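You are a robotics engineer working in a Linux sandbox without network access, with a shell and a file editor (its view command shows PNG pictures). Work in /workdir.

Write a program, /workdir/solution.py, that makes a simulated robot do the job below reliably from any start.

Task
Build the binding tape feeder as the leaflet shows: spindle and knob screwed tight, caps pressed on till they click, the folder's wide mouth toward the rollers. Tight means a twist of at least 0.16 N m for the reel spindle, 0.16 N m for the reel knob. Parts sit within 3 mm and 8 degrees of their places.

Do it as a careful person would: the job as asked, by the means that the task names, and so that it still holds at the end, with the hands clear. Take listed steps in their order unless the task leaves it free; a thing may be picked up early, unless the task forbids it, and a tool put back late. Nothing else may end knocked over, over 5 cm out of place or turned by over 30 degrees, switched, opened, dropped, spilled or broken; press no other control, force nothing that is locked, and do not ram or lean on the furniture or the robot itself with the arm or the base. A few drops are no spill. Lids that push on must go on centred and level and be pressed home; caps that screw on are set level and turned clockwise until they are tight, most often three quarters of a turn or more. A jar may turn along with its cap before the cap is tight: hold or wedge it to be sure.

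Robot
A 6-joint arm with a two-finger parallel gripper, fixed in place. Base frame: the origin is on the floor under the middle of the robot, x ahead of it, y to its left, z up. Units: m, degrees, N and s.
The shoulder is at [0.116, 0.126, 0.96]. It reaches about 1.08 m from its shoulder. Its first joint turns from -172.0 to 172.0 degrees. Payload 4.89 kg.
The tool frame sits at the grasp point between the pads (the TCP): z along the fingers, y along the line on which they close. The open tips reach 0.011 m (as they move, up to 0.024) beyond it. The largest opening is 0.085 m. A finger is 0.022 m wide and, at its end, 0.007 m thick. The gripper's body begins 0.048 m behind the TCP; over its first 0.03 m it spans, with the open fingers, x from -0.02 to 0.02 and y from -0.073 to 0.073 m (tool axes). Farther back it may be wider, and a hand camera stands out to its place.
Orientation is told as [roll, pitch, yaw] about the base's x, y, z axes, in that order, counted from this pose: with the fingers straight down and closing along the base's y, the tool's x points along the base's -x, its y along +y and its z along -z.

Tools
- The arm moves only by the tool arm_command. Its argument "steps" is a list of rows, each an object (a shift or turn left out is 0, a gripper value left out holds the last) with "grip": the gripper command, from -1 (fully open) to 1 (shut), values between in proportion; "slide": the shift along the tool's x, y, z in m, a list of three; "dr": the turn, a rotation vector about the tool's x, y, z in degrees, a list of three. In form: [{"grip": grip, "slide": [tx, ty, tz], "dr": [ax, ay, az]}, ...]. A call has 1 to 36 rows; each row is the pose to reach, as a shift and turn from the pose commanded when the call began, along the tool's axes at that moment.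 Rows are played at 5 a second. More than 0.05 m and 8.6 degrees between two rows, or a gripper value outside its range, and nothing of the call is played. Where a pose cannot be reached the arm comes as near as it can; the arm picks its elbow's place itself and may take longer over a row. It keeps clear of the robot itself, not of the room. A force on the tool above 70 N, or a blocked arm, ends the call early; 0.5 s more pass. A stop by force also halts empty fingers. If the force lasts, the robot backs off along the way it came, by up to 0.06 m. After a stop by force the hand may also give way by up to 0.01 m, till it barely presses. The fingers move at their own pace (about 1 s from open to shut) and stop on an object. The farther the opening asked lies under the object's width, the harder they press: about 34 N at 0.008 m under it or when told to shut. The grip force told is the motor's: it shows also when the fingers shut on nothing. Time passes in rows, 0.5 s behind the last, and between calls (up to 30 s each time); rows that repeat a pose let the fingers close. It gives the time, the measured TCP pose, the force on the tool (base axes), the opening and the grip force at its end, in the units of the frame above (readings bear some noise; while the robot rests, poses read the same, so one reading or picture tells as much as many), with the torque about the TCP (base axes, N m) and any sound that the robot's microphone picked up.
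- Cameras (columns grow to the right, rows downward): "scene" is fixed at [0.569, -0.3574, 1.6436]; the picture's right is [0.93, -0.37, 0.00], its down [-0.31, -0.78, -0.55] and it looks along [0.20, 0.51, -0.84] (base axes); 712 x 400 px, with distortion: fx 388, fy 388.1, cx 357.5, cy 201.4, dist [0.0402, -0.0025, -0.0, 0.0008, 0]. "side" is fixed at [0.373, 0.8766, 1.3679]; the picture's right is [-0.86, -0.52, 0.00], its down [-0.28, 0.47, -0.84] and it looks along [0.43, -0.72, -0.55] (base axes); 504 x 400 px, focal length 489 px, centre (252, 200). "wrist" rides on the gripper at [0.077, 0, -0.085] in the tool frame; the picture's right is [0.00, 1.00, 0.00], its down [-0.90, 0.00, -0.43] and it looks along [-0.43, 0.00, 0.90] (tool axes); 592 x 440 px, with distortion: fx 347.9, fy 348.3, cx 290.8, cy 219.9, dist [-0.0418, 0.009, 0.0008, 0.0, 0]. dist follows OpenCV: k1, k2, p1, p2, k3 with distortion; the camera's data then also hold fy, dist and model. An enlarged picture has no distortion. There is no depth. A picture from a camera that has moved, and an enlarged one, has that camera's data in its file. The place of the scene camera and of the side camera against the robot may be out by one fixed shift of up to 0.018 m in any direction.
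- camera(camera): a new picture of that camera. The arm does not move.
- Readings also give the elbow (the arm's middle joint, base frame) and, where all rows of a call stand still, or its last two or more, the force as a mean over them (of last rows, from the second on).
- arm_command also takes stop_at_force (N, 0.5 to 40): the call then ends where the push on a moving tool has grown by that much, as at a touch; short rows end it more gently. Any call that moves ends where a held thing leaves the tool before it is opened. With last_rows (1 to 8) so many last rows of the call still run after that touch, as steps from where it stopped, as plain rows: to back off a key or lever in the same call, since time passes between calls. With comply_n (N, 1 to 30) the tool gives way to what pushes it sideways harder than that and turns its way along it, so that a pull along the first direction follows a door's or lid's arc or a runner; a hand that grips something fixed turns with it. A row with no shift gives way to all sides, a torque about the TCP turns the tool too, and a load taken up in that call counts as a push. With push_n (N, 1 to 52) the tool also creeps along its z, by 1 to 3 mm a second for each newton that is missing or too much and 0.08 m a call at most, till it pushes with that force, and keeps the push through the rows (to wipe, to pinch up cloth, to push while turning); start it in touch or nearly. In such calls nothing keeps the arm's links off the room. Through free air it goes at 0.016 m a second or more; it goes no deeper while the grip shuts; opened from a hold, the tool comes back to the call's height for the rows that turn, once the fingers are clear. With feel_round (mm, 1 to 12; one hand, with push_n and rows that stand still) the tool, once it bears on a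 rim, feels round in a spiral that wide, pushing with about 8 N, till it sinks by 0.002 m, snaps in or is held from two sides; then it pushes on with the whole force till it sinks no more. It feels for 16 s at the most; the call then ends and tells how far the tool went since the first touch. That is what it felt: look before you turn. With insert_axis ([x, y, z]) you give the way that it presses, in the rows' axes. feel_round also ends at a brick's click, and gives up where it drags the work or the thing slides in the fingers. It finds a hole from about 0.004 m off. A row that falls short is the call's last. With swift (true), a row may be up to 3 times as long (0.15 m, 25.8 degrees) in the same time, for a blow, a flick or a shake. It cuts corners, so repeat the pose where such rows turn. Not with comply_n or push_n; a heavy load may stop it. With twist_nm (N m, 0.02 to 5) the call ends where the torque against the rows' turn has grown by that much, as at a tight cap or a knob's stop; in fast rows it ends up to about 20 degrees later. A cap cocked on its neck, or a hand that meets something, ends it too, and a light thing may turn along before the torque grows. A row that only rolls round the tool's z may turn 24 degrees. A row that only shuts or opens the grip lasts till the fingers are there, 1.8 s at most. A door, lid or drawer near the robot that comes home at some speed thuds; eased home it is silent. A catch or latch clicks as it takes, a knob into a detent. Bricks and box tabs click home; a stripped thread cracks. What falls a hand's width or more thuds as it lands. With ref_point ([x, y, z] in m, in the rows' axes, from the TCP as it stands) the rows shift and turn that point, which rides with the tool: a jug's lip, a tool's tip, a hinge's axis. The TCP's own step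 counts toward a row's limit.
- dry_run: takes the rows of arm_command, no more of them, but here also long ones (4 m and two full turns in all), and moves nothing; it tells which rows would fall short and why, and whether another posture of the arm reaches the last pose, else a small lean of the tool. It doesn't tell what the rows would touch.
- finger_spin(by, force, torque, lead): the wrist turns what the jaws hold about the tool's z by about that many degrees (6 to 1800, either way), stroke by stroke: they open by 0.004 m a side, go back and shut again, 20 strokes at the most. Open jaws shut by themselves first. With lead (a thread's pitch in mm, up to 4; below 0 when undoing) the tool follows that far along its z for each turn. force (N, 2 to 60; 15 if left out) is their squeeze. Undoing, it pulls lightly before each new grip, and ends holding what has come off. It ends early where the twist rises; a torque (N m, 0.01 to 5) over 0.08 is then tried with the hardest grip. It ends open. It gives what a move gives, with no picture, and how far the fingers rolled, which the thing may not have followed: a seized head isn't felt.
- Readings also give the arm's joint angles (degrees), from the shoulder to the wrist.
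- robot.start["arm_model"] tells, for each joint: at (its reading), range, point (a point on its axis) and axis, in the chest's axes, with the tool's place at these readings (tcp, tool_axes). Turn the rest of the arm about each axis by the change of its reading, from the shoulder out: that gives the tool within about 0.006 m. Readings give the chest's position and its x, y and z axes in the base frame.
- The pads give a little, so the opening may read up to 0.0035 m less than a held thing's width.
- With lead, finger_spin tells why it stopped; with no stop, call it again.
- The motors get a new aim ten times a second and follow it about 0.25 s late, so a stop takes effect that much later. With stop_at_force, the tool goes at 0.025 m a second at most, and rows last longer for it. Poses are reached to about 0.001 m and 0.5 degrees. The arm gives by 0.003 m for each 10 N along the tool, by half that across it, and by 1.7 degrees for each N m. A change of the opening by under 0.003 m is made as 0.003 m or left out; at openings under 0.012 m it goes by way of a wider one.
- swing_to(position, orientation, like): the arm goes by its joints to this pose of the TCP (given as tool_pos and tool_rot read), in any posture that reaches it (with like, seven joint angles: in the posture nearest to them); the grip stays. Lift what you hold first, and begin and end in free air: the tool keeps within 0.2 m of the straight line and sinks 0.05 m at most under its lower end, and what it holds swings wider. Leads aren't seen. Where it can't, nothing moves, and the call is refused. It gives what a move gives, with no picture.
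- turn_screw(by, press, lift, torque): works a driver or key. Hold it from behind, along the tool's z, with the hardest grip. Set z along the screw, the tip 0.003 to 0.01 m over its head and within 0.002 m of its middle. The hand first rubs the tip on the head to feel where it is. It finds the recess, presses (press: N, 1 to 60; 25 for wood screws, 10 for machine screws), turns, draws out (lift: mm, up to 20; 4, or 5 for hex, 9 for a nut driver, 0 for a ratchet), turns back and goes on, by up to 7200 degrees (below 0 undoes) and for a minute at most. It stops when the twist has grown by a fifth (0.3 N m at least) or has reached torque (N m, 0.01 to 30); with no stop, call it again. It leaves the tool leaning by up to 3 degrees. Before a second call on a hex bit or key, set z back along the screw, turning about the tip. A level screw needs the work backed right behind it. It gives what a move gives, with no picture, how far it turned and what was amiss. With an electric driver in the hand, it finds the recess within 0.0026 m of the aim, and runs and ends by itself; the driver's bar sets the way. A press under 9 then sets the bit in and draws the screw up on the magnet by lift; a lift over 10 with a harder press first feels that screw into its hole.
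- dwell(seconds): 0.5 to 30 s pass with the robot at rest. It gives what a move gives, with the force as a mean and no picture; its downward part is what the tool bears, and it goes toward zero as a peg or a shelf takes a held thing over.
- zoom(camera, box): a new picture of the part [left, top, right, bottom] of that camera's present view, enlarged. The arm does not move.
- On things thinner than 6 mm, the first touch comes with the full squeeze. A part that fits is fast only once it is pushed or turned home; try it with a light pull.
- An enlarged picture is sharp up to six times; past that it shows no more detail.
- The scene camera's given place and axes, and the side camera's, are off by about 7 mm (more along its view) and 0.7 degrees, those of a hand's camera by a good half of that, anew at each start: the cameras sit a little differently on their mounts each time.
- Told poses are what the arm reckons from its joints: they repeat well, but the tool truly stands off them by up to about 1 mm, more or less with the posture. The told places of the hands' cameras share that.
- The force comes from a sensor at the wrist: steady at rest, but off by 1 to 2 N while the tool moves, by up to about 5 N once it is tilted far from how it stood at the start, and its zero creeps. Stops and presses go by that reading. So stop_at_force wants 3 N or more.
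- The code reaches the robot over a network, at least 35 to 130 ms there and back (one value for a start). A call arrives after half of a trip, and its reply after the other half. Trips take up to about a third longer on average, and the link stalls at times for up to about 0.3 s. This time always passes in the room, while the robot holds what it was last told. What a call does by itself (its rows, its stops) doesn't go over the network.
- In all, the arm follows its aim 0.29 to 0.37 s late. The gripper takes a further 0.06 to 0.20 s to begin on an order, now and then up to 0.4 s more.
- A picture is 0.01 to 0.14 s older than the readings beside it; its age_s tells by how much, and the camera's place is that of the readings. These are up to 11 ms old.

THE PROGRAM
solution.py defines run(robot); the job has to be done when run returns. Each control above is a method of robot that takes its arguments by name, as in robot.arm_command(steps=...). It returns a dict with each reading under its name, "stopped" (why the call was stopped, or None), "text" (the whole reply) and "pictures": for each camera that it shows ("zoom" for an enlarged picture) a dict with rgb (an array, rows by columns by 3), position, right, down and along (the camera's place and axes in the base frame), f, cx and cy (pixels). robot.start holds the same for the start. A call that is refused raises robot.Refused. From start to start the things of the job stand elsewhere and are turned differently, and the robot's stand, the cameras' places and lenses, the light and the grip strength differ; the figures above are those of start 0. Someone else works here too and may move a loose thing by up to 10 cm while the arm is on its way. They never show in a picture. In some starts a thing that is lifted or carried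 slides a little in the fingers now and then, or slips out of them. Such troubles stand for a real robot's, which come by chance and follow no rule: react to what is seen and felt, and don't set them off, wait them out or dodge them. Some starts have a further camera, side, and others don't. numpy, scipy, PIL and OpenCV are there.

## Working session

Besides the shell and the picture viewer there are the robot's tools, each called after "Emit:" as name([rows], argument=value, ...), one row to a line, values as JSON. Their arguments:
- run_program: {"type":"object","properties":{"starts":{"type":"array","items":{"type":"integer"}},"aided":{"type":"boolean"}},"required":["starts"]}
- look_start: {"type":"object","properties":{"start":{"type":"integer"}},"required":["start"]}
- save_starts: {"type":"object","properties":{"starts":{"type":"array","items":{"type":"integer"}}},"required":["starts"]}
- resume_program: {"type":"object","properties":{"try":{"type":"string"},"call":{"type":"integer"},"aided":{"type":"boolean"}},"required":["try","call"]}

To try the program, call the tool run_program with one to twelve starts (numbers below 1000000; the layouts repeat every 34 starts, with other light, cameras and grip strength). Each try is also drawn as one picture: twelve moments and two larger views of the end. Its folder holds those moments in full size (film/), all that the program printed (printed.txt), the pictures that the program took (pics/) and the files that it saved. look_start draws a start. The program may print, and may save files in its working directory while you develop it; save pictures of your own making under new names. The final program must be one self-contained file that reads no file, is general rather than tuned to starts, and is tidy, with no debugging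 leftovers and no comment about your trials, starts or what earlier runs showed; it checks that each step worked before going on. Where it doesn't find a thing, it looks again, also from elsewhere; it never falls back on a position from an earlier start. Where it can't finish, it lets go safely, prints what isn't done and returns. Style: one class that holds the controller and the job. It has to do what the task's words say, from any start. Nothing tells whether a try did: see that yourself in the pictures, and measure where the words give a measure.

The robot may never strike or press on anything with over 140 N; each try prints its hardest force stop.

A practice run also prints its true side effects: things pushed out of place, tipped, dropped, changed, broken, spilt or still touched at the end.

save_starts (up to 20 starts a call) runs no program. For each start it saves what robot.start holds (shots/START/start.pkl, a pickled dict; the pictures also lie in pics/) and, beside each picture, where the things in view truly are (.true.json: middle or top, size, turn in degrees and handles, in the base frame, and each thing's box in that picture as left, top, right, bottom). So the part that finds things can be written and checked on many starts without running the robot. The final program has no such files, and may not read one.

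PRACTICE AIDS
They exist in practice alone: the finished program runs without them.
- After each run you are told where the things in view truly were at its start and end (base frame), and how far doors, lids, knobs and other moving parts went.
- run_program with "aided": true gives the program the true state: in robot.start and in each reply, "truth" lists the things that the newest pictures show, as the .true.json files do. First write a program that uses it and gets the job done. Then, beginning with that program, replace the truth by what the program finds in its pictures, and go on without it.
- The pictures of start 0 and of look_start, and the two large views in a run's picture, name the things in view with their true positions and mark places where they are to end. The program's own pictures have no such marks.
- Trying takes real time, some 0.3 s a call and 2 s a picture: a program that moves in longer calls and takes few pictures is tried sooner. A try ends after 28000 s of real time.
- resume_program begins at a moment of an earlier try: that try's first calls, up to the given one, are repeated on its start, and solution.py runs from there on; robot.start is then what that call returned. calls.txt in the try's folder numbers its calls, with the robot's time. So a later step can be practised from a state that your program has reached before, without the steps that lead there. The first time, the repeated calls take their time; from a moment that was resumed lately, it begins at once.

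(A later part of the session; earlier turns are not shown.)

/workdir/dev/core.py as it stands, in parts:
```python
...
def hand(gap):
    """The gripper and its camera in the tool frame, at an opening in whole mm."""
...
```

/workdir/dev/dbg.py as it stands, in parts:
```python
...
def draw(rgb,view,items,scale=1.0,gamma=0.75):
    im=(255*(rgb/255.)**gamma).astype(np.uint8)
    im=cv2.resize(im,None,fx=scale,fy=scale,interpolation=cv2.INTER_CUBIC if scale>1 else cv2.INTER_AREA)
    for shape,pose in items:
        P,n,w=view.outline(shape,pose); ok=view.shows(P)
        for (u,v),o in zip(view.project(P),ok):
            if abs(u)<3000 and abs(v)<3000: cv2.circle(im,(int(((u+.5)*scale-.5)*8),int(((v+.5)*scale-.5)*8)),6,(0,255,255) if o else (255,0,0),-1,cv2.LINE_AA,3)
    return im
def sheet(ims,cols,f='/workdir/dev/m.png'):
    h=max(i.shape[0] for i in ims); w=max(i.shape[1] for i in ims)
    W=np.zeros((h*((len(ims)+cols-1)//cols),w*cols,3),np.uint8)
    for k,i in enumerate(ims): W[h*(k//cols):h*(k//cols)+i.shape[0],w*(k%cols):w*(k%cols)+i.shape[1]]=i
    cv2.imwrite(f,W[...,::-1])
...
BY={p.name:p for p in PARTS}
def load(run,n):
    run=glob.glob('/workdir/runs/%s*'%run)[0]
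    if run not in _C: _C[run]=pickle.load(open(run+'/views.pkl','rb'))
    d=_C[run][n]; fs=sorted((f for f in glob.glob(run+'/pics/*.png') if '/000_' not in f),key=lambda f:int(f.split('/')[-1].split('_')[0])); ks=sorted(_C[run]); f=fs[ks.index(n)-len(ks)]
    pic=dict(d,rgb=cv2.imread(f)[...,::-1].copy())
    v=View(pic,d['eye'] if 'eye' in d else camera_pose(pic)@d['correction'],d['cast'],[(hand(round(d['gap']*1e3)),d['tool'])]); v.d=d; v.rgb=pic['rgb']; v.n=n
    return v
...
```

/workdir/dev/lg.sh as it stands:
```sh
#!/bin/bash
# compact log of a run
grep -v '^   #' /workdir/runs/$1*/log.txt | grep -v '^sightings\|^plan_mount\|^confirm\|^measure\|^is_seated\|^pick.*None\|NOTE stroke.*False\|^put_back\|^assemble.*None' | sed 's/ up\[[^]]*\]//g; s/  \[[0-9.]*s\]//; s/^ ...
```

Emit:
run_program(starts=[35,36,38,40,41,42,44,46,47,48,51,52])

```text
start 35: the program ran to its end; ended at 740 s after 428 calls; force stops 0; side effects: none; picture: runs/018_start35/film.png
truly, at the start (base frame, m): feeder base middle [0.864, 0.128, 0.786], turned -90.0 degrees; nylon bush middle [0.788, -0.073, 0.759], turned -90.0 degrees; lower disc middle [0.856, 0.481, 0.767], turned -91.0 degrees; binding tape roll middle [0.754, 0.408, 0.765], turned -91.0 degrees; upper disc middle [0.852, 0.331, 0.762], turned -91.0 degrees; guide roller middle [0.888, -0.213, 0.768], turned -90.0 degrees; guide roller middle [0.888, -0.273, 0.768], turned -90.0 degrees; tape folder middle [0.788, -0.145, 0.779], turned -90.0 degrees; reel spindle middle [0.888, -0.073, 0.792], turned -90.0 degrees; reel knob middle [0.888, -0.143, 0.763], turned -90.0 degrees; roller cap middle [0.788, -0.223, 0.76], turned -90.0 degrees; roller cap middle [0.788, -0.278, 0.76], turned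 -90.0 degrees
truly, at the end (base frame, m): feeder base middle [0.863, 0.128, 0.786], turned -90.0 degrees; nylon bush middle [0.863, 0.18, 0.783], turned -53.0 degrees; lower disc middle [0.863, 0.18, 0.799], turned -111.0 degrees; binding tape roll middle [0.863, 0.18, 0.8], turned -108.0 degrees; upper disc middle [0.862, 0.18, 0.818], turned -106.0 degrees; guide roller middle [0.84, 0.088, 0.801], turned -71.0 degrees; guide roller middle [0.89, 0.1, 0.801], turned -100.0 degrees; tape folder middle [0.872, 0.041, 0.788], turned -88.0 degrees; reel spindle middle [0.863, 0.18, 0.801], turned 39.0 degrees; reel knob middle [0.863, 0.18, 0.836], turned 42.0 degrees; roller cap middle [0.889, 0.1, 0.82], turned -83.0 degrees; roller cap middle [0.84, 0.088, 0.82], turned -65.0 degrees; roller tray middle [0.833, -0.178, 0.756], turned -90.0 degrees; tape feeder leaflet middle [1.135, 0.115, 0.883], turned -90.0 degrees; reel tray middle [0.814, 0.407, 0.756], turned -91.0 degrees
truly, parts that move: sewing pedal turns from 0 (shut) to 11 (open) degrees: -0 at the start, -0 to -0 on the way, -0 at the end; iron heat dial turns from 0 (shut) to 270 (open) degrees: 0 at the start, 0 to 0 on the way, 0 at the end
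Trying again: the lower disc doesn't go down on its post.
sim 740s real 467s calls 428

start 36: the program ran to its end; ended at 101 s after 54 calls; force stops 0; side effects: none; picture: runs/018_start36/film.png
truly, at the start (base frame, m): feeder base middle [0.869, 0.168, 0.786], turned -100.0 degrees; nylon bush middle [0.781, -0.022, 0.759], turned -90.0 degrees; lower disc middle [0.859, 0.54, 0.767], turned -91.0 degrees; binding tape roll middle [0.757, 0.467, 0.765], turned -91.0 degrees; upper disc middle [0.856, 0.39, 0.762], turned -91.0 degrees; guide roller middle [0.88, -0.163, 0.768], turned -90.0 degrees; guide roller middle [0.88, -0.223, 0.768], turned -90.0 degrees; tape folder middle [0.781, -0.094, 0.779], turned -90.0 degrees; reel spindle middle [0.881, -0.023, 0.792], turned -90.0 degrees; reel knob middle [0.881, -0.093, 0.763], turned -90.0 degrees; roller cap middle [0.78, -0.172, 0.76], turned -90.0 degrees; roller cap middle [0.78, -0.227, 0.76], turned -90.0 degrees
truly, at the end (base frame, m): feeder base middle [0.869, 0.168, 0.786], turned -100.0 degrees; nylon bush middle [0.781, -0.022, 0.759], turned -90.0 degrees; lower disc middle [0.859, 0.54, 0.767], turned -91.0 degrees; binding tape roll middle [0.757, 0.467, 0.765], turned -91.0 degrees; upper disc middle [0.856, 0.39, 0.762], turned -91.0 degrees; guide roller middle [0.88, -0.163, 0.768], turned -90.0 degrees; guide roller middle [0.88, -0.223, 0.768], turned -90.0 degrees; tape folder middle [0.781, -0.094, 0.779], turned -90.0 degrees; reel spindle middle [0.946, 0.188, 0.767], turned 121.0 degrees; reel knob middle [0.881, -0.093, 0.763], turned -90.0 degrees; roller cap middle [0.78, -0.172, 0.76], turned -90.0 degrees; roller cap middle [0.78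, -0.227, 0.76], turned -90.0 degrees; reel tray middle [0.817, 0.466, 0.756], turned -91.0 degrees; marking chalk middle [0.859, 0.705, 0.753], turned -7.0 degrees; sewing pedal middle [1.06, 0.457, 0.785], turned to -0.0 degrees (shut 0.0, open 11.0); foot control middle [1.06, 0.45, 0.758], turned -90.0 degrees
truly, parts that move: sewing pedal turns from 0 (shut) to 11 (open) degrees: -0 at the start, -0 to -0 on the way, -0 at the end
Trying again: the spindle slipped out of the fingers.
Trying again: the spindle isn't to be seen.
Not done: spindle
sim 101s real 100s calls 54

start 38: the program ran to its end; ended at 738 s after 434 calls; force stops 0; side effects: none; picture: runs/018_start38/film.png
truly, at the start (base frame, m): feeder base middle [0.917, 0.112, 0.786], turned -81.0 degrees; nylon bush middle [0.832, -0.081, 0.759], turned -89.0 degrees; lower disc middle [0.91, 0.496, 0.767], turned -89.0 degrees; binding tape roll middle [0.812, 0.419, 0.765], turned -89.0 degrees; upper disc middle [0.914, 0.346, 0.762], turned -89.0 degrees; guide roller middle [0.934, -0.219, 0.768], turned -89.0 degrees; guide roller middle [0.935, -0.279, 0.768], turned -89.0 degrees; tape folder middle [0.833, -0.153, 0.779], turned -89.0 degrees; reel spindle middle [0.932, -0.079, 0.792], turned -89.0 degrees; reel knob middle [0.933, -0.149, 0.763], turned -89.0 degrees; roller cap middle [0.834, -0.231, 0.76], turned -89.0 degrees; roller cap middle [0.835, -0.286, 0.76], turned -89.0 degrees; roller tray middle [0.879, -0.185, 0.756], turned -89.0 degrees
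truly, at the end (base frame, m): feeder base middle [0.917, 0.112, 0.786], turned -81.0 degrees; nylon bush middle [0.909, 0.163, 0.783], turned -54.0 degrees; lower disc middle [0.909, 0.163, 0.799], turned -112.0 degrees; binding tape roll middle [0.908, 0.163, 0.8], turned -108.0 degrees; upper disc middle [0.908, 0.163, 0.818], turned -103.0 degrees; guide roller middle [0.9, 0.069, 0.801], turned -71.0 degrees; guide roller middle [0.947, 0.088, 0.801], turned -113.0 degrees; tape folder middle [0.938, 0.027, 0.788], turned -81.0 degrees; reel spindle middle [0.908, 0.163, 0.801], turned 35.0 degrees; reel knob middle [0.908, 0.163, 0.836], turned -177.0 degrees; roller cap middle [0.899, 0.068, 0.82], turned -54.0 degrees; roller cap middle [0.947, 0.088, 0.82], turned -67.0 degrees; roller tray middle [0.879, -0.185, 0.756], turned -89.0 degrees; tape feeder leaflet middle [1.185, 0.115, 0.883], turned -90.0 degrees; reel tray middle [0.872, 0.42, 0.756], turned -89.0 degrees
truly, parts that move: sewing pedal turns from 0 (shut) to 11 (open) degrees: -0 at the start, -0 to -0 on the way, -0 at the end; iron heat dial turns from 0 (shut) to 270 (open) degrees: 0 at the start, 0 to 0 on the way, 0 at the end
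Trying again: the lower disc doesn't go down on its post.
sim 738s real 485s calls 434

start 40: the program ran to its end; ended at 228 s after 120 calls; force stops 0; side effects: none; picture: runs/018_start40/film.png
truly, at the start (base frame, m): feeder base middle [0.949, 0.055, 0.786], turned -86.0 degrees; nylon bush middle [0.816, -0.138, 0.759], turned -87.0 degrees; lower disc middle [0.904, 0.459, 0.767], turned -86.0 degrees; binding tape roll middle [0.809, 0.377, 0.765], turned -86.0 degrees; upper disc middle [0.914, 0.309, 0.762], turned -86.0 degrees; guide roller middle [0.923, -0.274, 0.768], turned -87.0 degrees; guide roller middle [0.926, -0.334, 0.768], turned -87.0 degrees; tape folder middle [0.82, -0.21, 0.779], turned -87.0 degrees; reel spindle middle [0.916, -0.134, 0.792], turned -87.0 degrees; reel knob middle [0.92, -0.204, 0.763], turned -87.0 degrees; roller cap middle [0.823, -0.288, 0.76], turned -87.0 degrees; roller cap middle [0.826, -0.343, 0.76], turned -87.0 degrees
truly, at the end (base frame, m): feeder base middle [0.917, 0.054, 0.786], turned -96.0 degrees; nylon bush middle [0.816, -0.138, 0.759], turned -87.0 degrees; lower disc middle [0.904, 0.459, 0.767], turned -86.0 degrees; binding tape roll middle [0.809, 0.377, 0.765], turned -86.0 degrees; upper disc middle [0.914, 0.309, 0.762], turned -86.0 degrees; guide roller middle [0.923, -0.274, 0.768], turned -87.0 degrees; guide roller middle [0.926, -0.334, 0.768], turned -87.0 degrees; tape folder middle [0.82, -0.21, 0.779], turned -87.0 degrees; reel spindle middle [0.916, -0.134, 0.792], turned -87.0 degrees; reel knob middle [0.92, -0.204, 0.763], turned -87.0 degrees; roller cap middle [0.823, -0.288, 0.76], turned -87.0 degrees; roller cap middle [0.826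, -0.343, 0.76], turned -87.0 degrees; reel tray middle [0.869, 0.381, 0.756], turned -86.0 degrees; marking chalk middle [0.902, 0.596, 0.753], turned 8.0 degrees; sewing pedal middle [1.11, 0.357, 0.785], turned to -0.0 degrees (shut 0.0, open 11.0); foot control middle [1.11, 0.35, 0.758], turned -90.0 degrees
truly, parts that move: sewing pedal turns from 0 (shut) to 11 (open) degrees: -0 at the start, -0 to -0 on the way, -0 at the end
Trying again: the views of the base don't agree.
Trying again: the views of the base don't agree.
Trying again: the views of the base don't agree.
Trying again: the views of the base don't agree.
Trying again: the spindle isn't to be seen.
Trying again: the spindle isn't to be seen.
Not done: spindle
sim 228s real 153s calls 120

start 41: the program ran to its end; ended at 787 s after 454 calls; force stops 0; side effects: none; picture: runs/018_start41/film.png
truly, at the start (base frame, m): feeder base middle [0.954, 0.16, 0.786], turned -97.0 degrees; nylon bush middle [0.821, -0.018, 0.759], turned -90.0 degrees; lower disc middle [0.9, 0.531, 0.767], turned -91.0 degrees; binding tape roll middle [0.799, 0.458, 0.765], turned -91.0 degrees; upper disc middle [0.898, 0.381, 0.762], turned -91.0 degrees; guide roller middle [0.922, -0.157, 0.768], turned -90.0 degrees; guide roller middle [0.922, -0.217, 0.768], turned -90.0 degrees; tape folder middle [0.821, -0.09, 0.779], turned -90.0 degrees; reel spindle middle [0.921, -0.017, 0.792], turned -90.0 degrees; reel knob middle [0.921, -0.087, 0.763], turned -90.0 degrees; roller cap middle [0.822, -0.168, 0.76], turned -90.0 degrees; roller cap middle [0.822, -0.223, 0.76], turned -90.0 degrees; roller tray middle [0.866, -0.122, 0.756], turned -90.0 degrees
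truly, at the end (base frame, m): feeder base middle [0.906, 0.172, 0.786], turned -115.0 degrees; nylon bush middle [0.928, 0.219, 0.783], turned -46.0 degrees; lower disc middle [0.927, 0.219, 0.799], turned -107.0 degrees; binding tape roll middle [0.928, 0.219, 0.8], turned -107.0 degrees; upper disc middle [0.928, 0.22, 0.818], turned -107.0 degrees; guide roller middle [0.867, 0.145, 0.801], turned -64.0 degrees; guide roller middle [0.918, 0.136, 0.801], turned -24.0 degrees; tape folder middle [0.877, 0.09, 0.788], turned -112.0 degrees; reel spindle middle [0.928, 0.219, 0.801], turned 42.0 degrees; reel knob middle [0.928, 0.219, 0.836], turned 40.0 degrees; roller cap middle [0.918, 0.136, 0.82], turned -66.0 degrees; roller cap middle [0.868, 0.146, 0.82], turned -55.0 degrees; roller tray middle [0.866, -0.122, 0.756], turned -90.0 degrees; reel tray middle [0.859, 0.457, 0.756], turned -91.0 degrees; tape feeder leaflet middle [1.185, 0.165, 0.883], turned -90.0 degrees
truly, parts that move: sewing pedal turns from 0 (shut) to 11 (open) degrees: -0 at the start, -0 to -0 on the way, -0 at the end; iron heat dial turns from 0 (shut) to 270 (open) degrees: 0 at the start, 0 to 0 on the way, 0 at the end
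Trying again: the fingers missed the upper disc.
sim 787s real 480s calls 454

start 42: the program ran to its end; ended at 156 s after 80 calls; force stops 0; side effects: none; picture: runs/018_start42/film.png
truly, at the start (base frame, m): feeder base middle [0.939, 0.221, 0.786], turned -95.0 degrees; nylon bush middle [0.834, 0.027, 0.759], turned -90.0 degrees; lower disc middle [0.92, 0.58, 0.767], turned -90.0 degrees; binding tape roll middle [0.82, 0.506, 0.765], turned -90.0 degrees; upper disc middle [0.919, 0.43, 0.762], turned -90.0 degrees; guide roller middle [0.934, -0.113, 0.768], turned -90.0 degrees; guide roller middle [0.934, -0.173, 0.768], turned -90.0 degrees; tape folder middle [0.834, -0.045, 0.779], turned -90.0 degrees; reel spindle middle [0.934, 0.027, 0.792], turned -90.0 degrees; reel knob middle [0.934, -0.043, 0.763], turned -90.0 degrees; roller cap middle [0.834, -0.123, 0.76], turned -90.0 degrees; roller cap middle [0.834, -0.178, 0.76], turned -90.0 degrees
truly, at the end (base frame, m): feeder base middle [0.939, 0.221, 0.786], turned -95.0 degrees; nylon bush middle [0.834, 0.027, 0.759], turned -90.0 degrees; lower disc middle [0.92, 0.58, 0.767], turned -90.0 degrees; binding tape roll middle [0.82, 0.506, 0.765], turned -90.0 degrees; upper disc middle [0.919, 0.43, 0.762], turned -90.0 degrees; guide roller middle [0.934, -0.113, 0.768], turned -90.0 degrees; guide roller middle [0.934, -0.173, 0.768], turned -90.0 degrees; tape folder middle [0.834, -0.045, 0.779], turned -90.0 degrees; reel spindle middle [0.934, 0.027, 0.792], turned -90.0 degrees; reel knob middle [0.934, -0.043, 0.763], turned -90.0 degrees; roller cap middle [0.834, -0.123, 0.76], turned -90.0 degrees; roller cap middle [0.834, -0.178, 0.76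], turned -90.0 degrees; tape feeder leaflet middle [1.185, 0.215, 0.883], turned -90.0 degrees; roller tray middle [0.879, -0.078, 0.756], turned -90.0 degrees; reel tray middle [0.88, 0.505, 0.756], turned -90.0 degrees; sewing pedal middle [1.11, 0.507, 0.785], turned to -0.0 degrees (shut 0.0, open 11.0)
truly, parts that move: sewing pedal turns from 0 (shut) to 11 (open) degrees: -0 at the start, -0 to -0 on the way, -0 at the end
Trying again: the views of the base don't agree.
Trying again: the views of the base don't agree.
Trying again: the views of the base don't agree.
Trying again: the views of the base don't agree.
Trying again: there is no way to get at the post.
Trying again: there is no way to get at the post.
Not done: spindle
sim 156s real 115s calls 80

start 44: the program ran to its end; ended at 675 s after 402 calls; force stops 0; side effects: none; picture: runs/018_start44/film.png
truly, at the start (base frame, m): feeder base middle [0.902, 0.228, 0.786], turned -91.0 degrees; nylon bush middle [0.78, 0.052, 0.759], turned -92.0 degrees; lower disc middle [0.865, 0.602, 0.767], turned -94.0 degrees; binding tape roll middle [0.759, 0.535, 0.765], turned -94.0 degrees; upper disc middle [0.853, 0.452, 0.762], turned -94.0 degrees; guide roller middle [0.875, -0.092, 0.768], turned -92.0 degrees; guide roller middle [0.873, -0.152, 0.768], turned -92.0 degrees; tape folder middle [0.777, -0.02, 0.779], turned -92.0 degrees; reel spindle middle [0.88, 0.048, 0.792], turned -92.0 degrees; reel knob middle [0.877, -0.022, 0.763], turned -92.0 degrees; roller cap middle [0.775, -0.098, 0.76], turned -92.0 degrees; roller cap middle [0.773, -0.153, 0.76], turned -92.0 degrees
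truly, at the end (base frame, m): feeder base middle [0.903, 0.228, 0.786], turned -91.0 degrees; nylon bush middle [0.904, 0.28, 0.783], turned -42.0 degrees; lower disc middle [0.904, 0.279, 0.799], turned -115.0 degrees; binding tape roll middle [0.904, 0.28, 0.8], turned -115.0 degrees; upper disc middle [0.904, 0.28, 0.818], turned -105.0 degrees; guide roller middle [0.878, 0.188, 0.801], turned -73.0 degrees; guide roller middle [0.928, 0.199, 0.801], turned -126.0 degrees; tape folder middle [0.909, 0.141, 0.788], turned -89.0 degrees; reel spindle middle [0.904, 0.28, 0.801], turned 43.0 degrees; reel knob middle [0.904, 0.28, 0.836], turned 46.0 degrees; roller cap middle [0.928, 0.199, 0.82], turned -43.0 degrees; roller cap middle [0.878, 0.188, 0.82], turned -72.0 degrees; tape feeder leaflet middle [1.135, 0.215, 0.883], turned -90.0 degrees; roller tray middle [0.821, -0.055, 0.756], turned -92.0 degrees; reel tray middle [0.819, 0.53, 0.756], turned -94.0 degrees
truly, parts that move: sewing pedal turns from 0 (shut) to 11 (open) degrees: -0 at the start, -0 to -0 on the way, -0 at the end; iron heat dial turns from 0 (shut) to 270 (open) degrees: 0 at the start, 0 to 0 on the way, 0 at the end
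Trying again: the roller is no longer where it was.
sim 675s real 428s calls 402

start 46: the program ran to its end; ended at 702 s after 402 calls; force stops 0; side effects: none; picture: runs/018_start46/film.png
truly, at the start (base frame, m): feeder base middle [0.855, 0.269, 0.786], turned -86.0 degrees; nylon bush middle [0.738, 0.062, 0.759], turned -92.0 degrees; lower disc middle [0.81, 0.661, 0.767], turned -88.0 degrees; binding tape roll middle [0.712, 0.583, 0.765], turned -88.0 degrees; upper disc middle [0.815, 0.511, 0.762], turned -88.0 degrees; guide roller middle [0.832, -0.083, 0.768], turned -92.0 degrees; guide roller middle [0.829, -0.143, 0.768], turned -92.0 degrees; tape folder middle [0.735, -0.01, 0.779], turned -92.0 degrees; reel spindle middle [0.838, 0.057, 0.792], turned -92.0 degrees; reel knob middle [0.835, -0.013, 0.763], turned -92.0 degrees; roller cap middle [0.732, -0.088, 0.76], turned -92.0 degrees; roller cap middle [0.729, -0.143, 0.76], turned -92.0 degrees
truly, at the end (base frame, m): feeder base middle [0.855, 0.269, 0.786], turned -86.0 degrees; nylon bush middle [0.851, 0.322, 0.783], turned -79.0 degrees; lower disc middle [0.851, 0.322, 0.799], turned -104.0 degrees; binding tape roll middle [0.851, 0.322, 0.8], turned -104.0 degrees; upper disc middle [0.851, 0.322, 0.818], turned -104.0 degrees; guide roller middle [0.884, 0.243, 0.801], turned -108.0 degrees; guide roller middle [0.835, 0.228, 0.801], turned -68.0 degrees; tape folder middle [0.87, 0.183, 0.788], turned -84.0 degrees; reel spindle middle [0.851, 0.321, 0.801], turned 49.0 degrees; reel knob middle [0.851, 0.321, 0.836], turned 49.0 degrees; roller cap middle [0.883, 0.243, 0.82], turned -65.0 degrees; roller cap middle [0.834, 0.228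, 0.82], turned -63.0 degrees; tape feeder leaflet middle [1.085, 0.265, 0.883], turned -90.0 degrees; roller tray middle [0.778, -0.045, 0.756], turned -92.0 degrees; reel tray middle [0.772, 0.585, 0.756], turned -88.0 degrees
truly, parts that move: sewing pedal turns from 0 (shut) to 11 (open) degrees: -0 at the start, -0 to -0 on the way, -0 at the end; iron heat dial turns from 0 (shut) to 270 (open) degrees: 0 at the start, 0 to 0 on the way, 0 at the end
Trying again: the bush is no longer where it was.
sim 702s real 438s calls 402

start 47: the program ran to its end; ended at 648 s after 388 calls; force stops 0; side effects: none; picture: runs/018_start47/film.png
truly, at the start (base frame, m): feeder base middle [0.82, 0.117, 0.786], turned -89.0 degrees; nylon bush middle [0.732, -0.065, 0.759], turned -92.0 degrees; lower disc middle [0.813, 0.47, 0.767], turned -90.0 degrees; binding tape roll middle [0.713, 0.394, 0.765], turned -90.0 degrees; upper disc middle [0.814, 0.32, 0.762], turned -90.0 degrees; guide roller middle [0.828, -0.208, 0.768], turned -92.0 degrees; guide roller middle [0.826, -0.268, 0.768], turned -92.0 degrees; tape folder middle [0.73, -0.137, 0.779], turned -92.0 degrees; reel spindle middle [0.832, -0.068, 0.792], turned -92.0 degrees; reel knob middle [0.83, -0.138, 0.763], turned -92.0 degrees; roller cap middle [0.727, -0.214, 0.76], turned -92.0 degrees; roller cap middle [0.725, -0.269, 0.76], turned -92.0 degrees
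truly, at the end (base frame, m): feeder base middle [0.82, 0.117, 0.786], turned -89.0 degrees; nylon bush middle [0.819, 0.169, 0.783], turned -50.0 degrees; lower disc middle [0.819, 0.169, 0.799], turned -107.0 degrees; binding tape roll middle [0.819, 0.169, 0.8], turned -107.0 degrees; upper disc middle [0.819, 0.169, 0.818], turned -97.0 degrees; guide roller middle [0.797, 0.077, 0.801], turned -81.0 degrees; guide roller middle [0.847, 0.09, 0.801], turned -101.0 degrees; tape folder middle [0.829, 0.03, 0.788], turned -89.0 degrees; reel spindle middle [0.819, 0.169, 0.801], turned 35.0 degrees; reel knob middle [0.819, 0.169, 0.836], turned 51.0 degrees; roller cap middle [0.846, 0.09, 0.82], turned -51.0 degrees; roller cap middle [0.797, 0.077, 0.82], turned -73.0 degrees; roller tray middle [0.774, -0.171, 0.756], turned -92.0 degrees; tape feeder leaflet middle [1.085, 0.115, 0.883], turned -90.0 degrees; reel tray middle [0.773, 0.395, 0.756], turned -90.0 degrees
truly, parts that move: sewing pedal turns from 0 (shut) to 11 (open) degrees: -0 at the start, -0 to -0 on the way, -0 at the end
sim 648s real 414s calls 388

start 48: the program ran to its end; ended at 765 s after 456 calls; force stops 0; side effects: none; picture: runs/018_start48/film.png
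truly, at the start (base frame, m): feeder base middle [0.857, 0.055, 0.786], turned -90.0 degrees; nylon bush middle [0.735, -0.12, 0.759], turned -90.0 degrees; lower disc middle [0.824, 0.408, 0.767], turned -91.0 degrees; binding tape roll middle [0.722, 0.335, 0.765], turned -91.0 degrees; upper disc middle [0.821, 0.258, 0.762], turned -91.0 degrees; guide roller middle [0.835, -0.26, 0.768], turned -90.0 degrees; guide roller middle [0.835, -0.32, 0.768], turned -90.0 degrees; tape folder middle [0.735, -0.192, 0.779], turned -90.0 degrees; reel spindle middle [0.835, -0.12, 0.792], turned -90.0 degrees; reel knob middle [0.835, -0.19, 0.763], turned -90.0 degrees; roller cap middle [0.735, -0.27, 0.76], turned -90.0 degrees; roller cap middle [0.735, -0.325, 0.76], turned -90.0 degrees
truly, at the end (base frame, m): feeder base middle [0.857, 0.055, 0.786], turned -90.0 degrees; nylon bush middle [0.857, 0.107, 0.783], turned -50.0 degrees; lower disc middle [0.857, 0.107, 0.799], turned -111.0 degrees; binding tape roll middle [0.856, 0.107, 0.8], turned -111.0 degrees; upper disc middle [0.856, 0.107, 0.818], turned -106.0 degrees; guide roller middle [0.833, 0.015, 0.801], turned -70.0 degrees; guide roller middle [0.883, 0.027, 0.801], turned -100.0 degrees; tape folder middle [0.865, -0.032, 0.788], turned -87.0 degrees; reel spindle middle [0.857, 0.107, 0.801], turned 42.0 degrees; reel knob middle [0.857, 0.107, 0.836], turned 49.0 degrees; roller cap middle [0.833, 0.015, 0.82], turned -73.0 degrees; roller cap middle [0.883, 0.027, 0.82], turned -93.0 degrees; tape feeder leaflet middle [1.085, 0.065, 0.883], turned -90.0 degrees; roller tray middle [0.78, -0.225, 0.756], turned -90.0 degrees; reel tray middle [0.782, 0.334, 0.756], turned -91.0 degrees
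truly, parts that move: sewing pedal turns from 0 (shut) to 11 (open) degrees: -0 at the start, -0 to -0 on the way, -0 at the end; iron heat dial turns from 0 (shut) to 270 (open) degrees: 0 at the start, 0 to 0 on the way, 0 at the end
Trying again: the spindle doesn't go down on its post.
Trying again: the upper disc doesn't go down on its post.
sim 765s real 481s calls 456

start 51: the program ran to its end; ended at 772 s after 439 calls; force stops 1, the hardest at 70 N; side effects: none; picture: runs/018_start51/film.png
truly, at the start (base frame, m): feeder base middle [0.789, 0.274, 0.786], turned -86.0 degrees; nylon bush middle [0.67, 0.075, 0.759], turned -86.0 degrees; lower disc middle [0.77, 0.63, 0.767], turned -90.0 degrees; binding tape roll middle [0.67, 0.555, 0.765], turned -90.0 degrees; upper disc middle [0.77, 0.48, 0.762], turned -90.0 degrees; guide roller middle [0.78, -0.057, 0.768], turned -86.0 degrees; guide roller middle [0.785, -0.117, 0.768], turned -86.0 degrees; tape folder middle [0.675, 0.003, 0.779], turned -86.0 degrees; reel spindle middle [0.769, 0.083, 0.792], turned -86.0 degrees; reel knob middle [0.775, 0.013, 0.763], turned -86.0 degrees; roller cap middle [0.681, -0.075, 0.76], turned -86.0 degrees; roller cap middle [0.685, -0.13, 0.76], turned -86.0 degrees; reel tray middle [0.73, 0.555, 0.756], turned -90.0 degrees
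truly, at the end (base frame, m): feeder base middle [0.789, 0.274, 0.786], turned -86.0 degrees; nylon bush middle [0.785, 0.326, 0.783], turned -63.0 degrees; lower disc middle [0.785, 0.327, 0.799], turned -118.0 degrees; binding tape roll middle [0.784, 0.326, 0.8], turned -102.0 degrees; upper disc middle [0.785, 0.326, 0.818], turned -108.0 degrees; guide roller middle [0.768, 0.233, 0.801], turned -61.0 degrees; guide roller middle [0.817, 0.248, 0.801], turned -95.0 degrees; tape folder middle [0.804, 0.188, 0.788], turned -86.0 degrees; reel spindle middle [0.785, 0.326, 0.801], turned 46.0 degrees; reel knob middle [0.785, 0.326, 0.836], turned 57.0 degrees; roller cap middle [0.768, 0.233, 0.82], turned -63.0 degrees; roller cap middle [0.817, 0.248, 0.82], turned -62.0 degrees; tape feeder leaflet middle [1.035, 0.265, 0.883], turned -90.0 degrees; roller tray middle [0.723, -0.026, 0.756], turned -86.0 degrees; reel tray middle [0.73, 0.555, 0.756], turned -90.0 degrees
truly, parts that move: sewing pedal turns from 0 (shut) to 11 (open) degrees: -0 at the start, -0 to -0 on the way, -0 at the end; iron heat dial turns from 0 (shut) to 270 (open) degrees: 0 at the start, 0 to 0 on the way, 0 at the end
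Trying again: the arm was stopped on its way.
Trying again: the lower disc is no longer where it was.
sim 772s real 483s calls 439

start 52: the program ran to its end; ended at 742 s after 425 calls; force stops 0; side effects: none; picture: runs/018_start52/film.png
truly, at the start (base frame, m): feeder base middle [0.9, 0.171, 0.786], turned -86.0 degrees; nylon bush middle [0.789, -0.033, 0.759], turned -92.0 degrees; lower disc middle [0.853, 0.539, 0.767], turned -88.0 degrees; binding tape roll middle [0.756, 0.459, 0.765], turned -88.0 degrees; upper disc middle [0.859, 0.389, 0.762], turned -88.0 degrees; guide roller middle [0.884, -0.176, 0.768], turned -92.0 degrees; guide roller middle [0.883, -0.236, 0.768], turned -92.0 degrees; tape folder middle [0.787, -0.105, 0.779], turned -92.0 degrees; reel spindle middle [0.889, -0.036, 0.792], turned -92.0 degrees; reel knob middle [0.887, -0.106, 0.763], turned -92.0 degrees; roller cap middle [0.784, -0.183, 0.76], turned -92.0 degrees; roller cap middle [0.783, -0.238, 0.76], turned -92.0 degrees; reel tray middle [0.816, 0.462, 0.756], turned -88.0 degrees
truly, at the end (base frame, m): feeder base middle [0.9, 0.171, 0.786], turned -86.0 degrees; nylon bush middle [0.896, 0.223, 0.783], turned -47.0 degrees; lower disc middle [0.897, 0.223, 0.799], turned -113.0 degrees; binding tape roll middle [0.896, 0.223, 0.8], turned -103.0 degrees; upper disc middle [0.896, 0.223, 0.818], turned -103.0 degrees; guide roller middle [0.879, 0.129, 0.801], turned -68.0 degrees; guide roller middle [0.928, 0.145, 0.801], turned -98.0 degrees; tape folder middle [0.915, 0.085, 0.788], turned -85.0 degrees; reel spindle middle [0.896, 0.223, 0.801], turned 40.0 degrees; reel knob middle [0.896, 0.223, 0.836], turned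 51.0 degrees; roller cap middle [0.879, 0.129, 0.82], turned -70.0 degrees; roller cap middle [0.928, 0.145, 0.82], turned -65.0 degrees; tape feeder leaflet middle [1.135, 0.165, 0.883], turned -90.0 degrees; roller tray middle [0.831, -0.14, 0.756], turned -92.0 degrees; reel tray middle [0.816, 0.462, 0.756], turned -88.0 degrees
truly, parts that move: sewing pedal turns from 0 (shut) to 11 (open) degrees: -0 at the start, -0 to -0 on the way, -0 at the end; iron heat dial turns from 0 (shut) to 270 (open) degrees: 0 at the start, 0 to 0 on the way, 0 at the end
Trying again: the upper disc is no longer where it was.
sim 742s real 484s calls 425
```

```bash
cd /workdir; for s in 40 42; do dev/lg.sh 018_start$s | grep '^calib \[' | head -2; done; for s in 35 38 48 51; do echo == $s; dev/lg.sh 018_start$s | grep '^hold\|^lower\|^in hand\|^assemble.*!!' | sed 's/ None$//' | awk '/^in hand/{printf "\n"} {printf "%s | ", $0}' | sed 's/  */ /g; s/ ([^)]*,[^)]*,[^)]*)//g' | grep -v '^$' | awk '{n=gsub(/lower /,"lower "); split($0,a,"hold "); split(a[2],b,"[][]"); split(b[2],c," "); if (n>1 || /!!/ || c[1]^2>4 || c[3]^2>9) print}' | cut -c1-330; done; for s in 41 44 46 52 51; do echo == $s; grep -B3 -A7 '^pick.*!!' runs/018_start$s/log.txt | grep '^find\|^measure\|^pick\|gap' | cut -c1-150;  grep -A22 '^pick.*!!' runs/018_start$s/log.txt | grep '^find'| cut -c1-150; done
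```

```text
calib [0. 0. 0. 0. 0. 0.] <[949.   54.6 749.6] yaw-86.0> [0. 0.] [ 2.34 -1.58 -8.71] [ 2.34 -1.58 -8.71] [0. 0. 0.]
calib [0. 0. 0. 0. 0. 0.] <[949.1  54.7 748.8] yaw-86.0> [0. 0.] [ 2.36 -1.8  -7.88] [ 2.36 -1.8  -7.88] [-0.  0. -0.]
calib [0. 0. 0. 0. 0. 0.] <[938.3 221.7 750.1] yaw-94.7> [0. 0.] [ 1.28  0.73 -5.18] [ 1.28  0.73 -5.18] [ 0. -0.  0.]
calib [0. 0. 0. 0. 0. 0.] <[938.3 221.7 750.1] yaw-94.7> [0. 0.] [ 1.31  0.72 -5.22] [ 1.31  0.72 -5.22] [-0.  0.  0.]
== 35
in hand [ 2.29 0.15 30.75] 0.835 | hold 0.835 [ 3.78 -0. -0.28] [-2.21 -0.09] | lower 49.6 [ 0.78 -0.03] | lower 40.4 [ 1.49 -0.23] | lower 40.3 [ 1.68 -0.28] | lower 26.9 [ 3.55 -0.19] | assemble(lower disc(-52, 0)) !! the lower disc doesn't go down on its post | 
== 38
in hand [ 5.07 0.09 31.16] 0.879 | hold 0.92 [ 1.7 0.02 -0.37] [-2.61 -0.13] | lower 35.3 [1.4 0.11] | lower 17.2 [2.25 0.31] | lower 13.7 [2.47 0.1 ] | lower 2.4 [ 2.26 -0.04] | assemble(lower disc(-52, 0)) !! the lower disc doesn't go down on its post | 
in hand [ 2.06 0.15 32.95] 0.88 | hold 0.865 [-2.81 -0.14 3.41] [ 0.34 -0.04] | lower 0.485 [-0.45 0.07] | 
in hand [ 0.38 0.18 26.7 ] 0.954 | hold 1 [-1.7 -0.08 3.91] [-1.24 -0.16] | lower 2.99 [-0.4 0.16] | 
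== 48
in hand [ 0.54 0.16 29.68] 0.938 | hold 0.933 [-0.94 -0.03 2.13] [ 0.25 -0.53] | lower 8.04 [-0.03 -0.59] | lower 8.04 [-0.03 -0.59] | lower 8.04 [-0.03 -0.59] | lower 8.04 [-0.03 -0.59] | assemble(spindle(-52, 0)) !! the spindle doesn't go down on its post | 
in hand [ 0.12 0.14 27.94] 0.912 | hold 0.917 [-0.07 -0.09 3.7 ] [-0.67 0.17] | lower 3.98 [-0. 0.22] | lower 3.98 [-0. 0.22] | lower 3.98 [-0.15 0.26] | lower 3.98 [-0.15 0.26] | assemble(upper disc(-52, 0)) !! the upper disc doesn't go down on its post | 
== 51
in hand [-0.24 0.21 29.49] 0.969 | hold 0.944 [-0.58 -0.05 0.55] [ 0.4 -0.46] | lower 6.3 [-0.41 0.19] | assemble(bush(-52, 0)) !! the arm was stopped on its way | 
in hand [ 0.39 0.22 25.47] 0.992 | hold 0.933 [-0.77 0.07 1.11] [ 3.78 -0.65] | lower 0.918 [-0.16 0.03] | assemble(lower disc(-52, 0)) !! the lower disc is no longer where it was | 
in hand [-0.2 0.24 26.23] 1 | hold 0.873 [-1.68 -0.06 3.44] [-1.41 0.14] | lower 2.76 [ 0.26 -0.27] | 
in hand [ 0.17 0.45 29.01] 0.757 | hold 0.847 [-0.29 -0.99 -3.16] [1.13 3.45] | lower 0.276 [ 0.47 -0.13] | 
== 41
   #216 t389 arm_c n1  pos[0.8963, 0.3815, 0.8077] rot[0.0, -5.0, 20.1] F[-0.1, -0.6, 0.8] T[0.07, -0.04, 0.02] gap42.4/0  
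   #217 t392 arm_c n8 {'stop_at_force': 6} pos[0.8971, 0.3813, 0.7844] rot[0.0, -5.0, 20.1] F[-0.6, -0.8, 0.5] T[0.1, -0.08, 0.02] gap42.4/0  
   #218 t393 arm_c n2  pos[0.8971, 0.3813, 0.7844] rot[0.0, -5.0, 20.1] F[-0.1, -0.9, 0.7] T[0.13, -0.02, 0.03] gap0.0/19  
pick(upper disc,<[898.  381.9 755.9] yaw0.0 up[0. 0. 1.]>) !! the fingers missed the upper disc
   #219 t395 arm_c n2  pos[0.8971, 0.3813, 0.7844] rot[0.0, -5.0, 20.1] F[-0.1, -0.9, 0.6] T[0.11, -0.02, 0.02] gap10.0/0  
   #220 t397 arm_c n6  pos[0.8967, 0.3816, 0.8859] rot[0.0, -5.0, 20.1] F[-0.4, -1.0, 0.0] T[0.15, -0.09, 0.0] gap10.0/0  
   #221 t399 arm_c n2  pos[0.8967, 0.3816, 0.8859] rot[0.0, -5.0, 20.1] F[-0.8, -0.9, 0.3] T[0.13, -0.14, -0.02] gap85.2/0  
   #222 t401 arm_c n7  pos[0.8623, 0.3858, 0.884] rot[3.3, -3.7, -15.8] F[-0.1, -0.9, 0.4] T[0.11, -0.03, -0.01] gap85.2/0  
find(upper disc) -> <[871.3 368.  756.1] yaw0.0 up[0. 0. 1.]>  [0.7s]
== 44
   #302 t526 swing n0  pos[0.8731, -0.1513, 0.8179] rot[0.0, 0.2, -19.8] F[-0.5, -0.1, 0.3] T[0.03, -0.06, 0.02] gap85.3/0  
measure(roller,<[ 873.1 -151.3  755.8] yaw0.0 up[0. 0. 1.]>) -> (0.11,<[ 873.4 -152.2  755.8] yaw0.0 up[0. 0. 1.]>)  [0.1s]
pick(roller,<[ 873.1 -151.3  755.8] yaw0.0 up[0. 0. 1.]>) !! the roller is no longer where it was
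   #304 t527 arm_c n2  pos[0.8731, -0.1513, 0.8177] rot[0.0, 0.2, -19.8] F[-0.3, -0.1, 0.2] T[0.02, -0.04, 0.02] gap85.3/0  
   #305 t528 arm_c n3  pos[0.8731, -0.1514, 0.8719] rot[0.0, 0.1, -19.8] F[-0.3, 0.0, 0.3] T[0.01, -0.03, 0.02] gap85.3/0  
   #306 t529 arm_c n2  pos[0.8731, -0.1514, 0.8717] rot[0.0, 0.2, -19.8] F[-0.2, 0.0, 0.0] T[0.0, -0.03, 0.02] gap85.3/0  
   #307 t531 arm_c n6  pos[0.8586, -0.1347, 0.8791] rot[0.0, 0.1, -50.6] F[0.6, -0.2, -0.7] T[0.03, 0.08, 0.03] gap85.3/0  
find(roller) -> <[897.2 -67.5 756.1] yaw0.0 up[0. 0. 1.]>  [0.5s]
== 46
   #105 t206 swing n0  pos[0.7378, 0.0613, 0.8006] rot[-0.2, 0.2, -39.8] F[0.2, -0.1, 0.3] T[0.01, 0.02, -0.01] gap85.3/0  
measure(bush,<[737.3  61.2 756.2] yaw0.0 up[0. 0. 1.]>) -> (0.164,<[736.7  60.7 756.2] yaw0.0 up[0. 0. 1.]>)  [0.1s]
pick(bush,<[737.3  61.2 756.2] yaw0.0 up[0. 0. 1.]>) !! the bush is no longer where it was
   #107 t207 arm_c n2  pos[0.7378, 0.0613, 0.8006] rot[-0.2, 0.2, -39.8] F[0.2, 0.1, 0.1] T[-0.03, 0.02, -0.01] gap85.3/0  
   #108 t209 arm_c n4  pos[0.7376, 0.0613, 0.8716] rot[-0.2, 0.2, -39.8] F[0.4, 0.1, 0.0] T[-0.01, 0.05, -0.01] gap85.3/0  
   #109 t210 arm_c n2  pos[0.7378, 0.0613, 0.8715] rot[-0.2, 0.2, -39.8] F[0.4, 0.0, 0.3] T[0.01, 0.04, -0.01] gap85.3/0  
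   #110 t211 arm_c n2  pos[0.7183, 0.0814, 0.8842] rot[0.0, 0.0, -34.8] F[0.2, -0.1, -0.1] T[0.04, 0.01, 0.0] gap85.3/0  
find(bush) -> <[697.2  -3.  756. ] yaw0.0 up[0. 0. 1.]>  [0.5s]
== 52
   #192 t347 swing n0  pos[0.8589, 0.3892, 0.8062] rot[0.0, -0.3, 19.9] F[-0.1, -1.0, -1.2] T[0.14, 0.0, 0.03] gap85.1/0  
measure(upper disc,<[859.1 389.2 755.4] yaw0.0 up[0. 0. 1.]>) -> (0.0629,<[858.7 388.9 755.4] yaw0.0 up[0. 0. 1.]>)  [0.1s]
pick(upper disc,<[859.1 389.2 755.4] yaw0.0 up[0. 0. 1.]>) !! the upper disc is no longer where it was
   #194 t349 arm_c n2  pos[0.8591, 0.389, 0.8061] rot[0.0, -0.2, 20.2] F[0.0, -0.4, -1.1] T[0.05, 0.01, 0.01] gap85.1/0  
   #195 t350 arm_c n4  pos[0.8589, 0.3891, 0.8717] rot[0.0, -0.3, 20.2] F[0.2, 0.8, -1.0] T[-0.13, 0.03, 0.0] gap85.1/0  
   #196 t351 arm_c n2  pos[0.859, 0.3891, 0.8717] rot[0.0, -0.2, 20.2] F[0.3, 0.8, -1.1] T[-0.13, 0.04, 0.0] gap85.1/0  
   #197 t353 arm_c n6  pos[0.8382, 0.3936, 0.8785] rot[0.2, 0.2, -13.9] F[0.7, -0.4, -1.2] T[0.04, 0.11, 0.03] gap85.1/0  
find(upper disc) -> <[817.2 451.9 754.8] yaw0.0 up[0. 0. 1.]>  [0.6s]
== 51
find(bush) -> <[669.1  75.3 755.2] yaw0.0 up[0. 0. 1.]>  [0.4s]
   #118 t220 arm_c n12  pos[0.6716, 0.0744, 0.8138] rot[-0.1, 0.2, -9.4] F[-0.3, 0.2, 1.9] T[-0.05, 0.0, -0.03] gap85.1/0  stopped in row 12: the forc
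pick(bush,<[669.1  75.3 755.2] yaw0.0 up[0. 0. 1.]>) !! the arm was stopped on its way
   #119 t221 arm_c n2  pos[0.6713, 0.0745, 0.8137] rot[-0.2, 0.3, -9.4] F[0.0, 0.2, 1.8] T[-0.03, -0.02, -0.01] gap85.1/0  
   #120 t222 arm_c n3  pos[0.6713, 0.0744, 0.8699] rot[-0.1, 0.3, -9.4] F[-0.2, -0.1, -0.8] T[0.02, -0.06, 0.01] gap85.1/0  
   #121 t223 arm_c n2  pos[0.6714, 0.0744, 0.8697] rot[-0.1, 0.3, -9.4] F[0.0, -0.2, -0.9] T[0.04, -0.04, 0.0] gap85.1/0  
   #122 t225 arm_c n5  pos[0.6505, 0.0893, 0.8789] rot[-0.1, 0.2, -33.0] F[0.5, -0.6, -0.1] T[0.14, 0.05, -0.01] gap85.1/0  
   #151 t274 swing n0  pos[0.7657, 0.6277, 0.8157] rot[0.0, -14.8, 30.2] F[0.0, -0.5, -0.5] T[0.07, 0.0, 0.03] gap85.1/0  
measure(lower disc,<[769.7 630.3 754.8] yaw0.0 up[0. 0. 1.]>) -> (0.054,<[767.4 630.7 754.8] yaw0.0 up[0. 0. 1.]>)  [0.1s]
pick(lower disc,<[769.7 630.3 754.8] yaw0.0 up[0. 0. 1.]>) !! the lower disc is no longer where it was
   #153 t275 arm_c n2  pos[0.7657, 0.6277, 0.8156] rot[0.0, -14.8, 30.2] F[0.0, -0.4, -0.5] T[0.06, 0.01, 0.04] gap85.1/0  
   #154 t276 arm_c n3  pos[0.7657, 0.6278, 0.8736] rot[0.0, -14.8, 30.2] F[-0.4, -0.4, -1.3] T[0.07, -0.1, -0.02] gap85.1/0  
   #155 t277 arm_c n2  pos[0.7657, 0.6278, 0.8733] rot[0.0, -14.8, 30.2] F[-0.7, -0.4, -1.0] T[0.05, -0.13, -0.03] gap85.1/0  
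   #156 t279 arm_c n6  pos[0.7195, 0.6147, 0.8914] rot[6.4, -7.8, 1.2] F[-0.2, -0.2, -0.9] T[0.06, -0.05, -0.02] gap85.1/0  
find(bush) -> <[669.1  75.3 755.3] yaw0.0 up[0. 0. 1.]>  [0.4s]
find(lower disc) -> <[704.1 644.8 755. ] yaw0.0 up[0. 0. 1.]>  [0.6s]
```

```bash
cd /workdir
grep -A8 '^pick(spindle' runs/018_start36/log.txt | head -9 | cut -c1-260; grep -n 'view' runs/018_start36/log.txt | tail -12 | tr '\n' ' '; grep -B1 'NOTE hold' runs/018_start35/log.txt | sed -n 7,8p | cut -c1-200; grep -B2 'NOTE hold\|NOTE in hand' runs/018_start35/log.txt | grep view | head -8 | tr '\n' ' '
```

```text
pick(spindle,<[881.4 -22.8 754.9] yaw0.0 up[0. 0. 1.]>) -> None  [0.3s]
   #36 t73 arm_c n6  pos[0.8817, -0.0227, 0.8902] rot[0.1, 0.2, -10.1] F[-0.1, -0.1, -1.4] T[0.02, -0.01, -0.01] gap25.7/21  
plan_mount(spindle(-52, 0)) -> <[878.  219.6 793.7] yaw-60.1 up[ 0. -0. -1.]>  [0.0s]
   #37 t77 arm_c n18  pos[0.8784, 0.2062, 0.89] rot[0.2, 0.3, 113.0] F[-0.3, 0.1, -0.1] T[0.0, -0.07, -0.01] gap0.0/17 thud stopped in row 18: the held thing left the tool; the commanded pose is now the measured one
assemble(spindle(-52, 0)) !! the spindle slipped out of the fingers
PRINT Trying again: the spindle slipped out of the fingers.
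   #38 t78 arm_c n2  pos[0.8783, 0.2066, 0.8896] rot[0.2, 0.3, 113.0] F[-0.1, -0.3, -0.1] T[0.05, -0.02, 0.0] gap9.9/0  
   #39 t79 arm_c n1  pos[0.8783, 0.2066, 0.8896] rot[0.2, 0.3, 113.0] F[0.0, -0.3, -0.1] T[0.05, -0.02, 0.0] gap9.9/0  
   #40 t81 arm_c n2  pos[0.8783, 0.2066, 0.8896] rot[0.2, 0.3, 113.0] F[-0.2, 0.1, -0.1] T[-0.01, -0.04, 0.0] gap85.3/0  
63:   #19 view f348 65:   #21 view f348 76:   #23 view f348 87:   #25 view f348 90:   #27 view f952 96:   #30 view f1172 102:   #35 view f691 117:   #43 view f348 120:   #45 view f348 123:   #47 view f348 126:   #49 view f348 129:   #51 view f348 measure(lower disc,<[863.1 180.3 860.4] yaw-19.7 up[ 0. -0.  1.]>) -> (0.835,<[859.3 180.3 860. ] yaw-19.7 up[-0.04 -0.    1.  ]>)  [0.1s]
NOTE hold 0.835 [ 3.78 -0.   -0.28] [-2.21 -0.09]
   #35 view f648    #39 view f648    #110 view f1281    #114 view f1281    #134 view f563    #138 view f563    #161 view f542    #165 view f541 
```

```bash
cd /workdir/dev && python3 - <<'EOF'
from dbg import *
ims=[]
for run,n in (('018_start36',43),('018_start36',45)):
    v=load(run,n); ims.append(draw(v.rgb,v,[],1.0))
for run,n in (('018_start35',134),('018_start35',138)):
    v=load(run,n); name,p0,p,eye=v.d['fits'][-1]; ims.append(draw(v.rgb,v,[(BY[name].shape,p)],1.0))
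sheet(ims,2)
EOF
cd ..; grep -A7 'NOTE hold 0.835' runs/018_start35/log.txt | grep '#' | cut -c1-150;  grep -h 'gap' runs/018_start*/log.txt | grep -o 'gap2[3-6]\.[0-9]/[0-9]*' | awk -F/ '{print $2}' | sort -n | uniq -c | tr '\n' ' '
```

```text
   #139 t259 arm_c n2  pos[0.8602, 0.1799, 0.8727] rot[0.1, -9.8, 0.5] F[1.0, 0.0, 0.7] T[-0.01, 0.17, 0.04] gap22.8/34  
   #140 t261 arm_c n36 {'stop_at_force': 5} pos[0.8615, 0.1799, 0.8675] rot[0.1, -9.8, 0.5] F[1.8, -1.5, -0.7] T[0.23, 0.0, 0.07] gap22.8/34  stopped 
   #141 t264 arm_c n36 {'stop_at_force': 7} pos[0.862, 0.1797, 0.8583] rot[0.1, -10.2, 0.5] F[1.5, -0.8, 0.8] T[0.12, 0.11, 0.05] gap22.8/34  stopped 
   #142 t266 arm_c n29 {'stop_at_force': 10} pos[0.8623, 0.1797, 0.8582] rot[0.0, -10.0, 0.5] F[2.0, 0.3, 2.8] T[0.07, 0.07, 0.05] gap22.8/34  stopped
     36 0      11 16      38 17      97 18      66 19      32 20      17 21       9 22      38 23       7 25      30 26       1 27       8 32      34 33      18 34      16 35       5 36      12 37       1 38       3 39      31 40      16 41       4 43      41 44       1 45 
```

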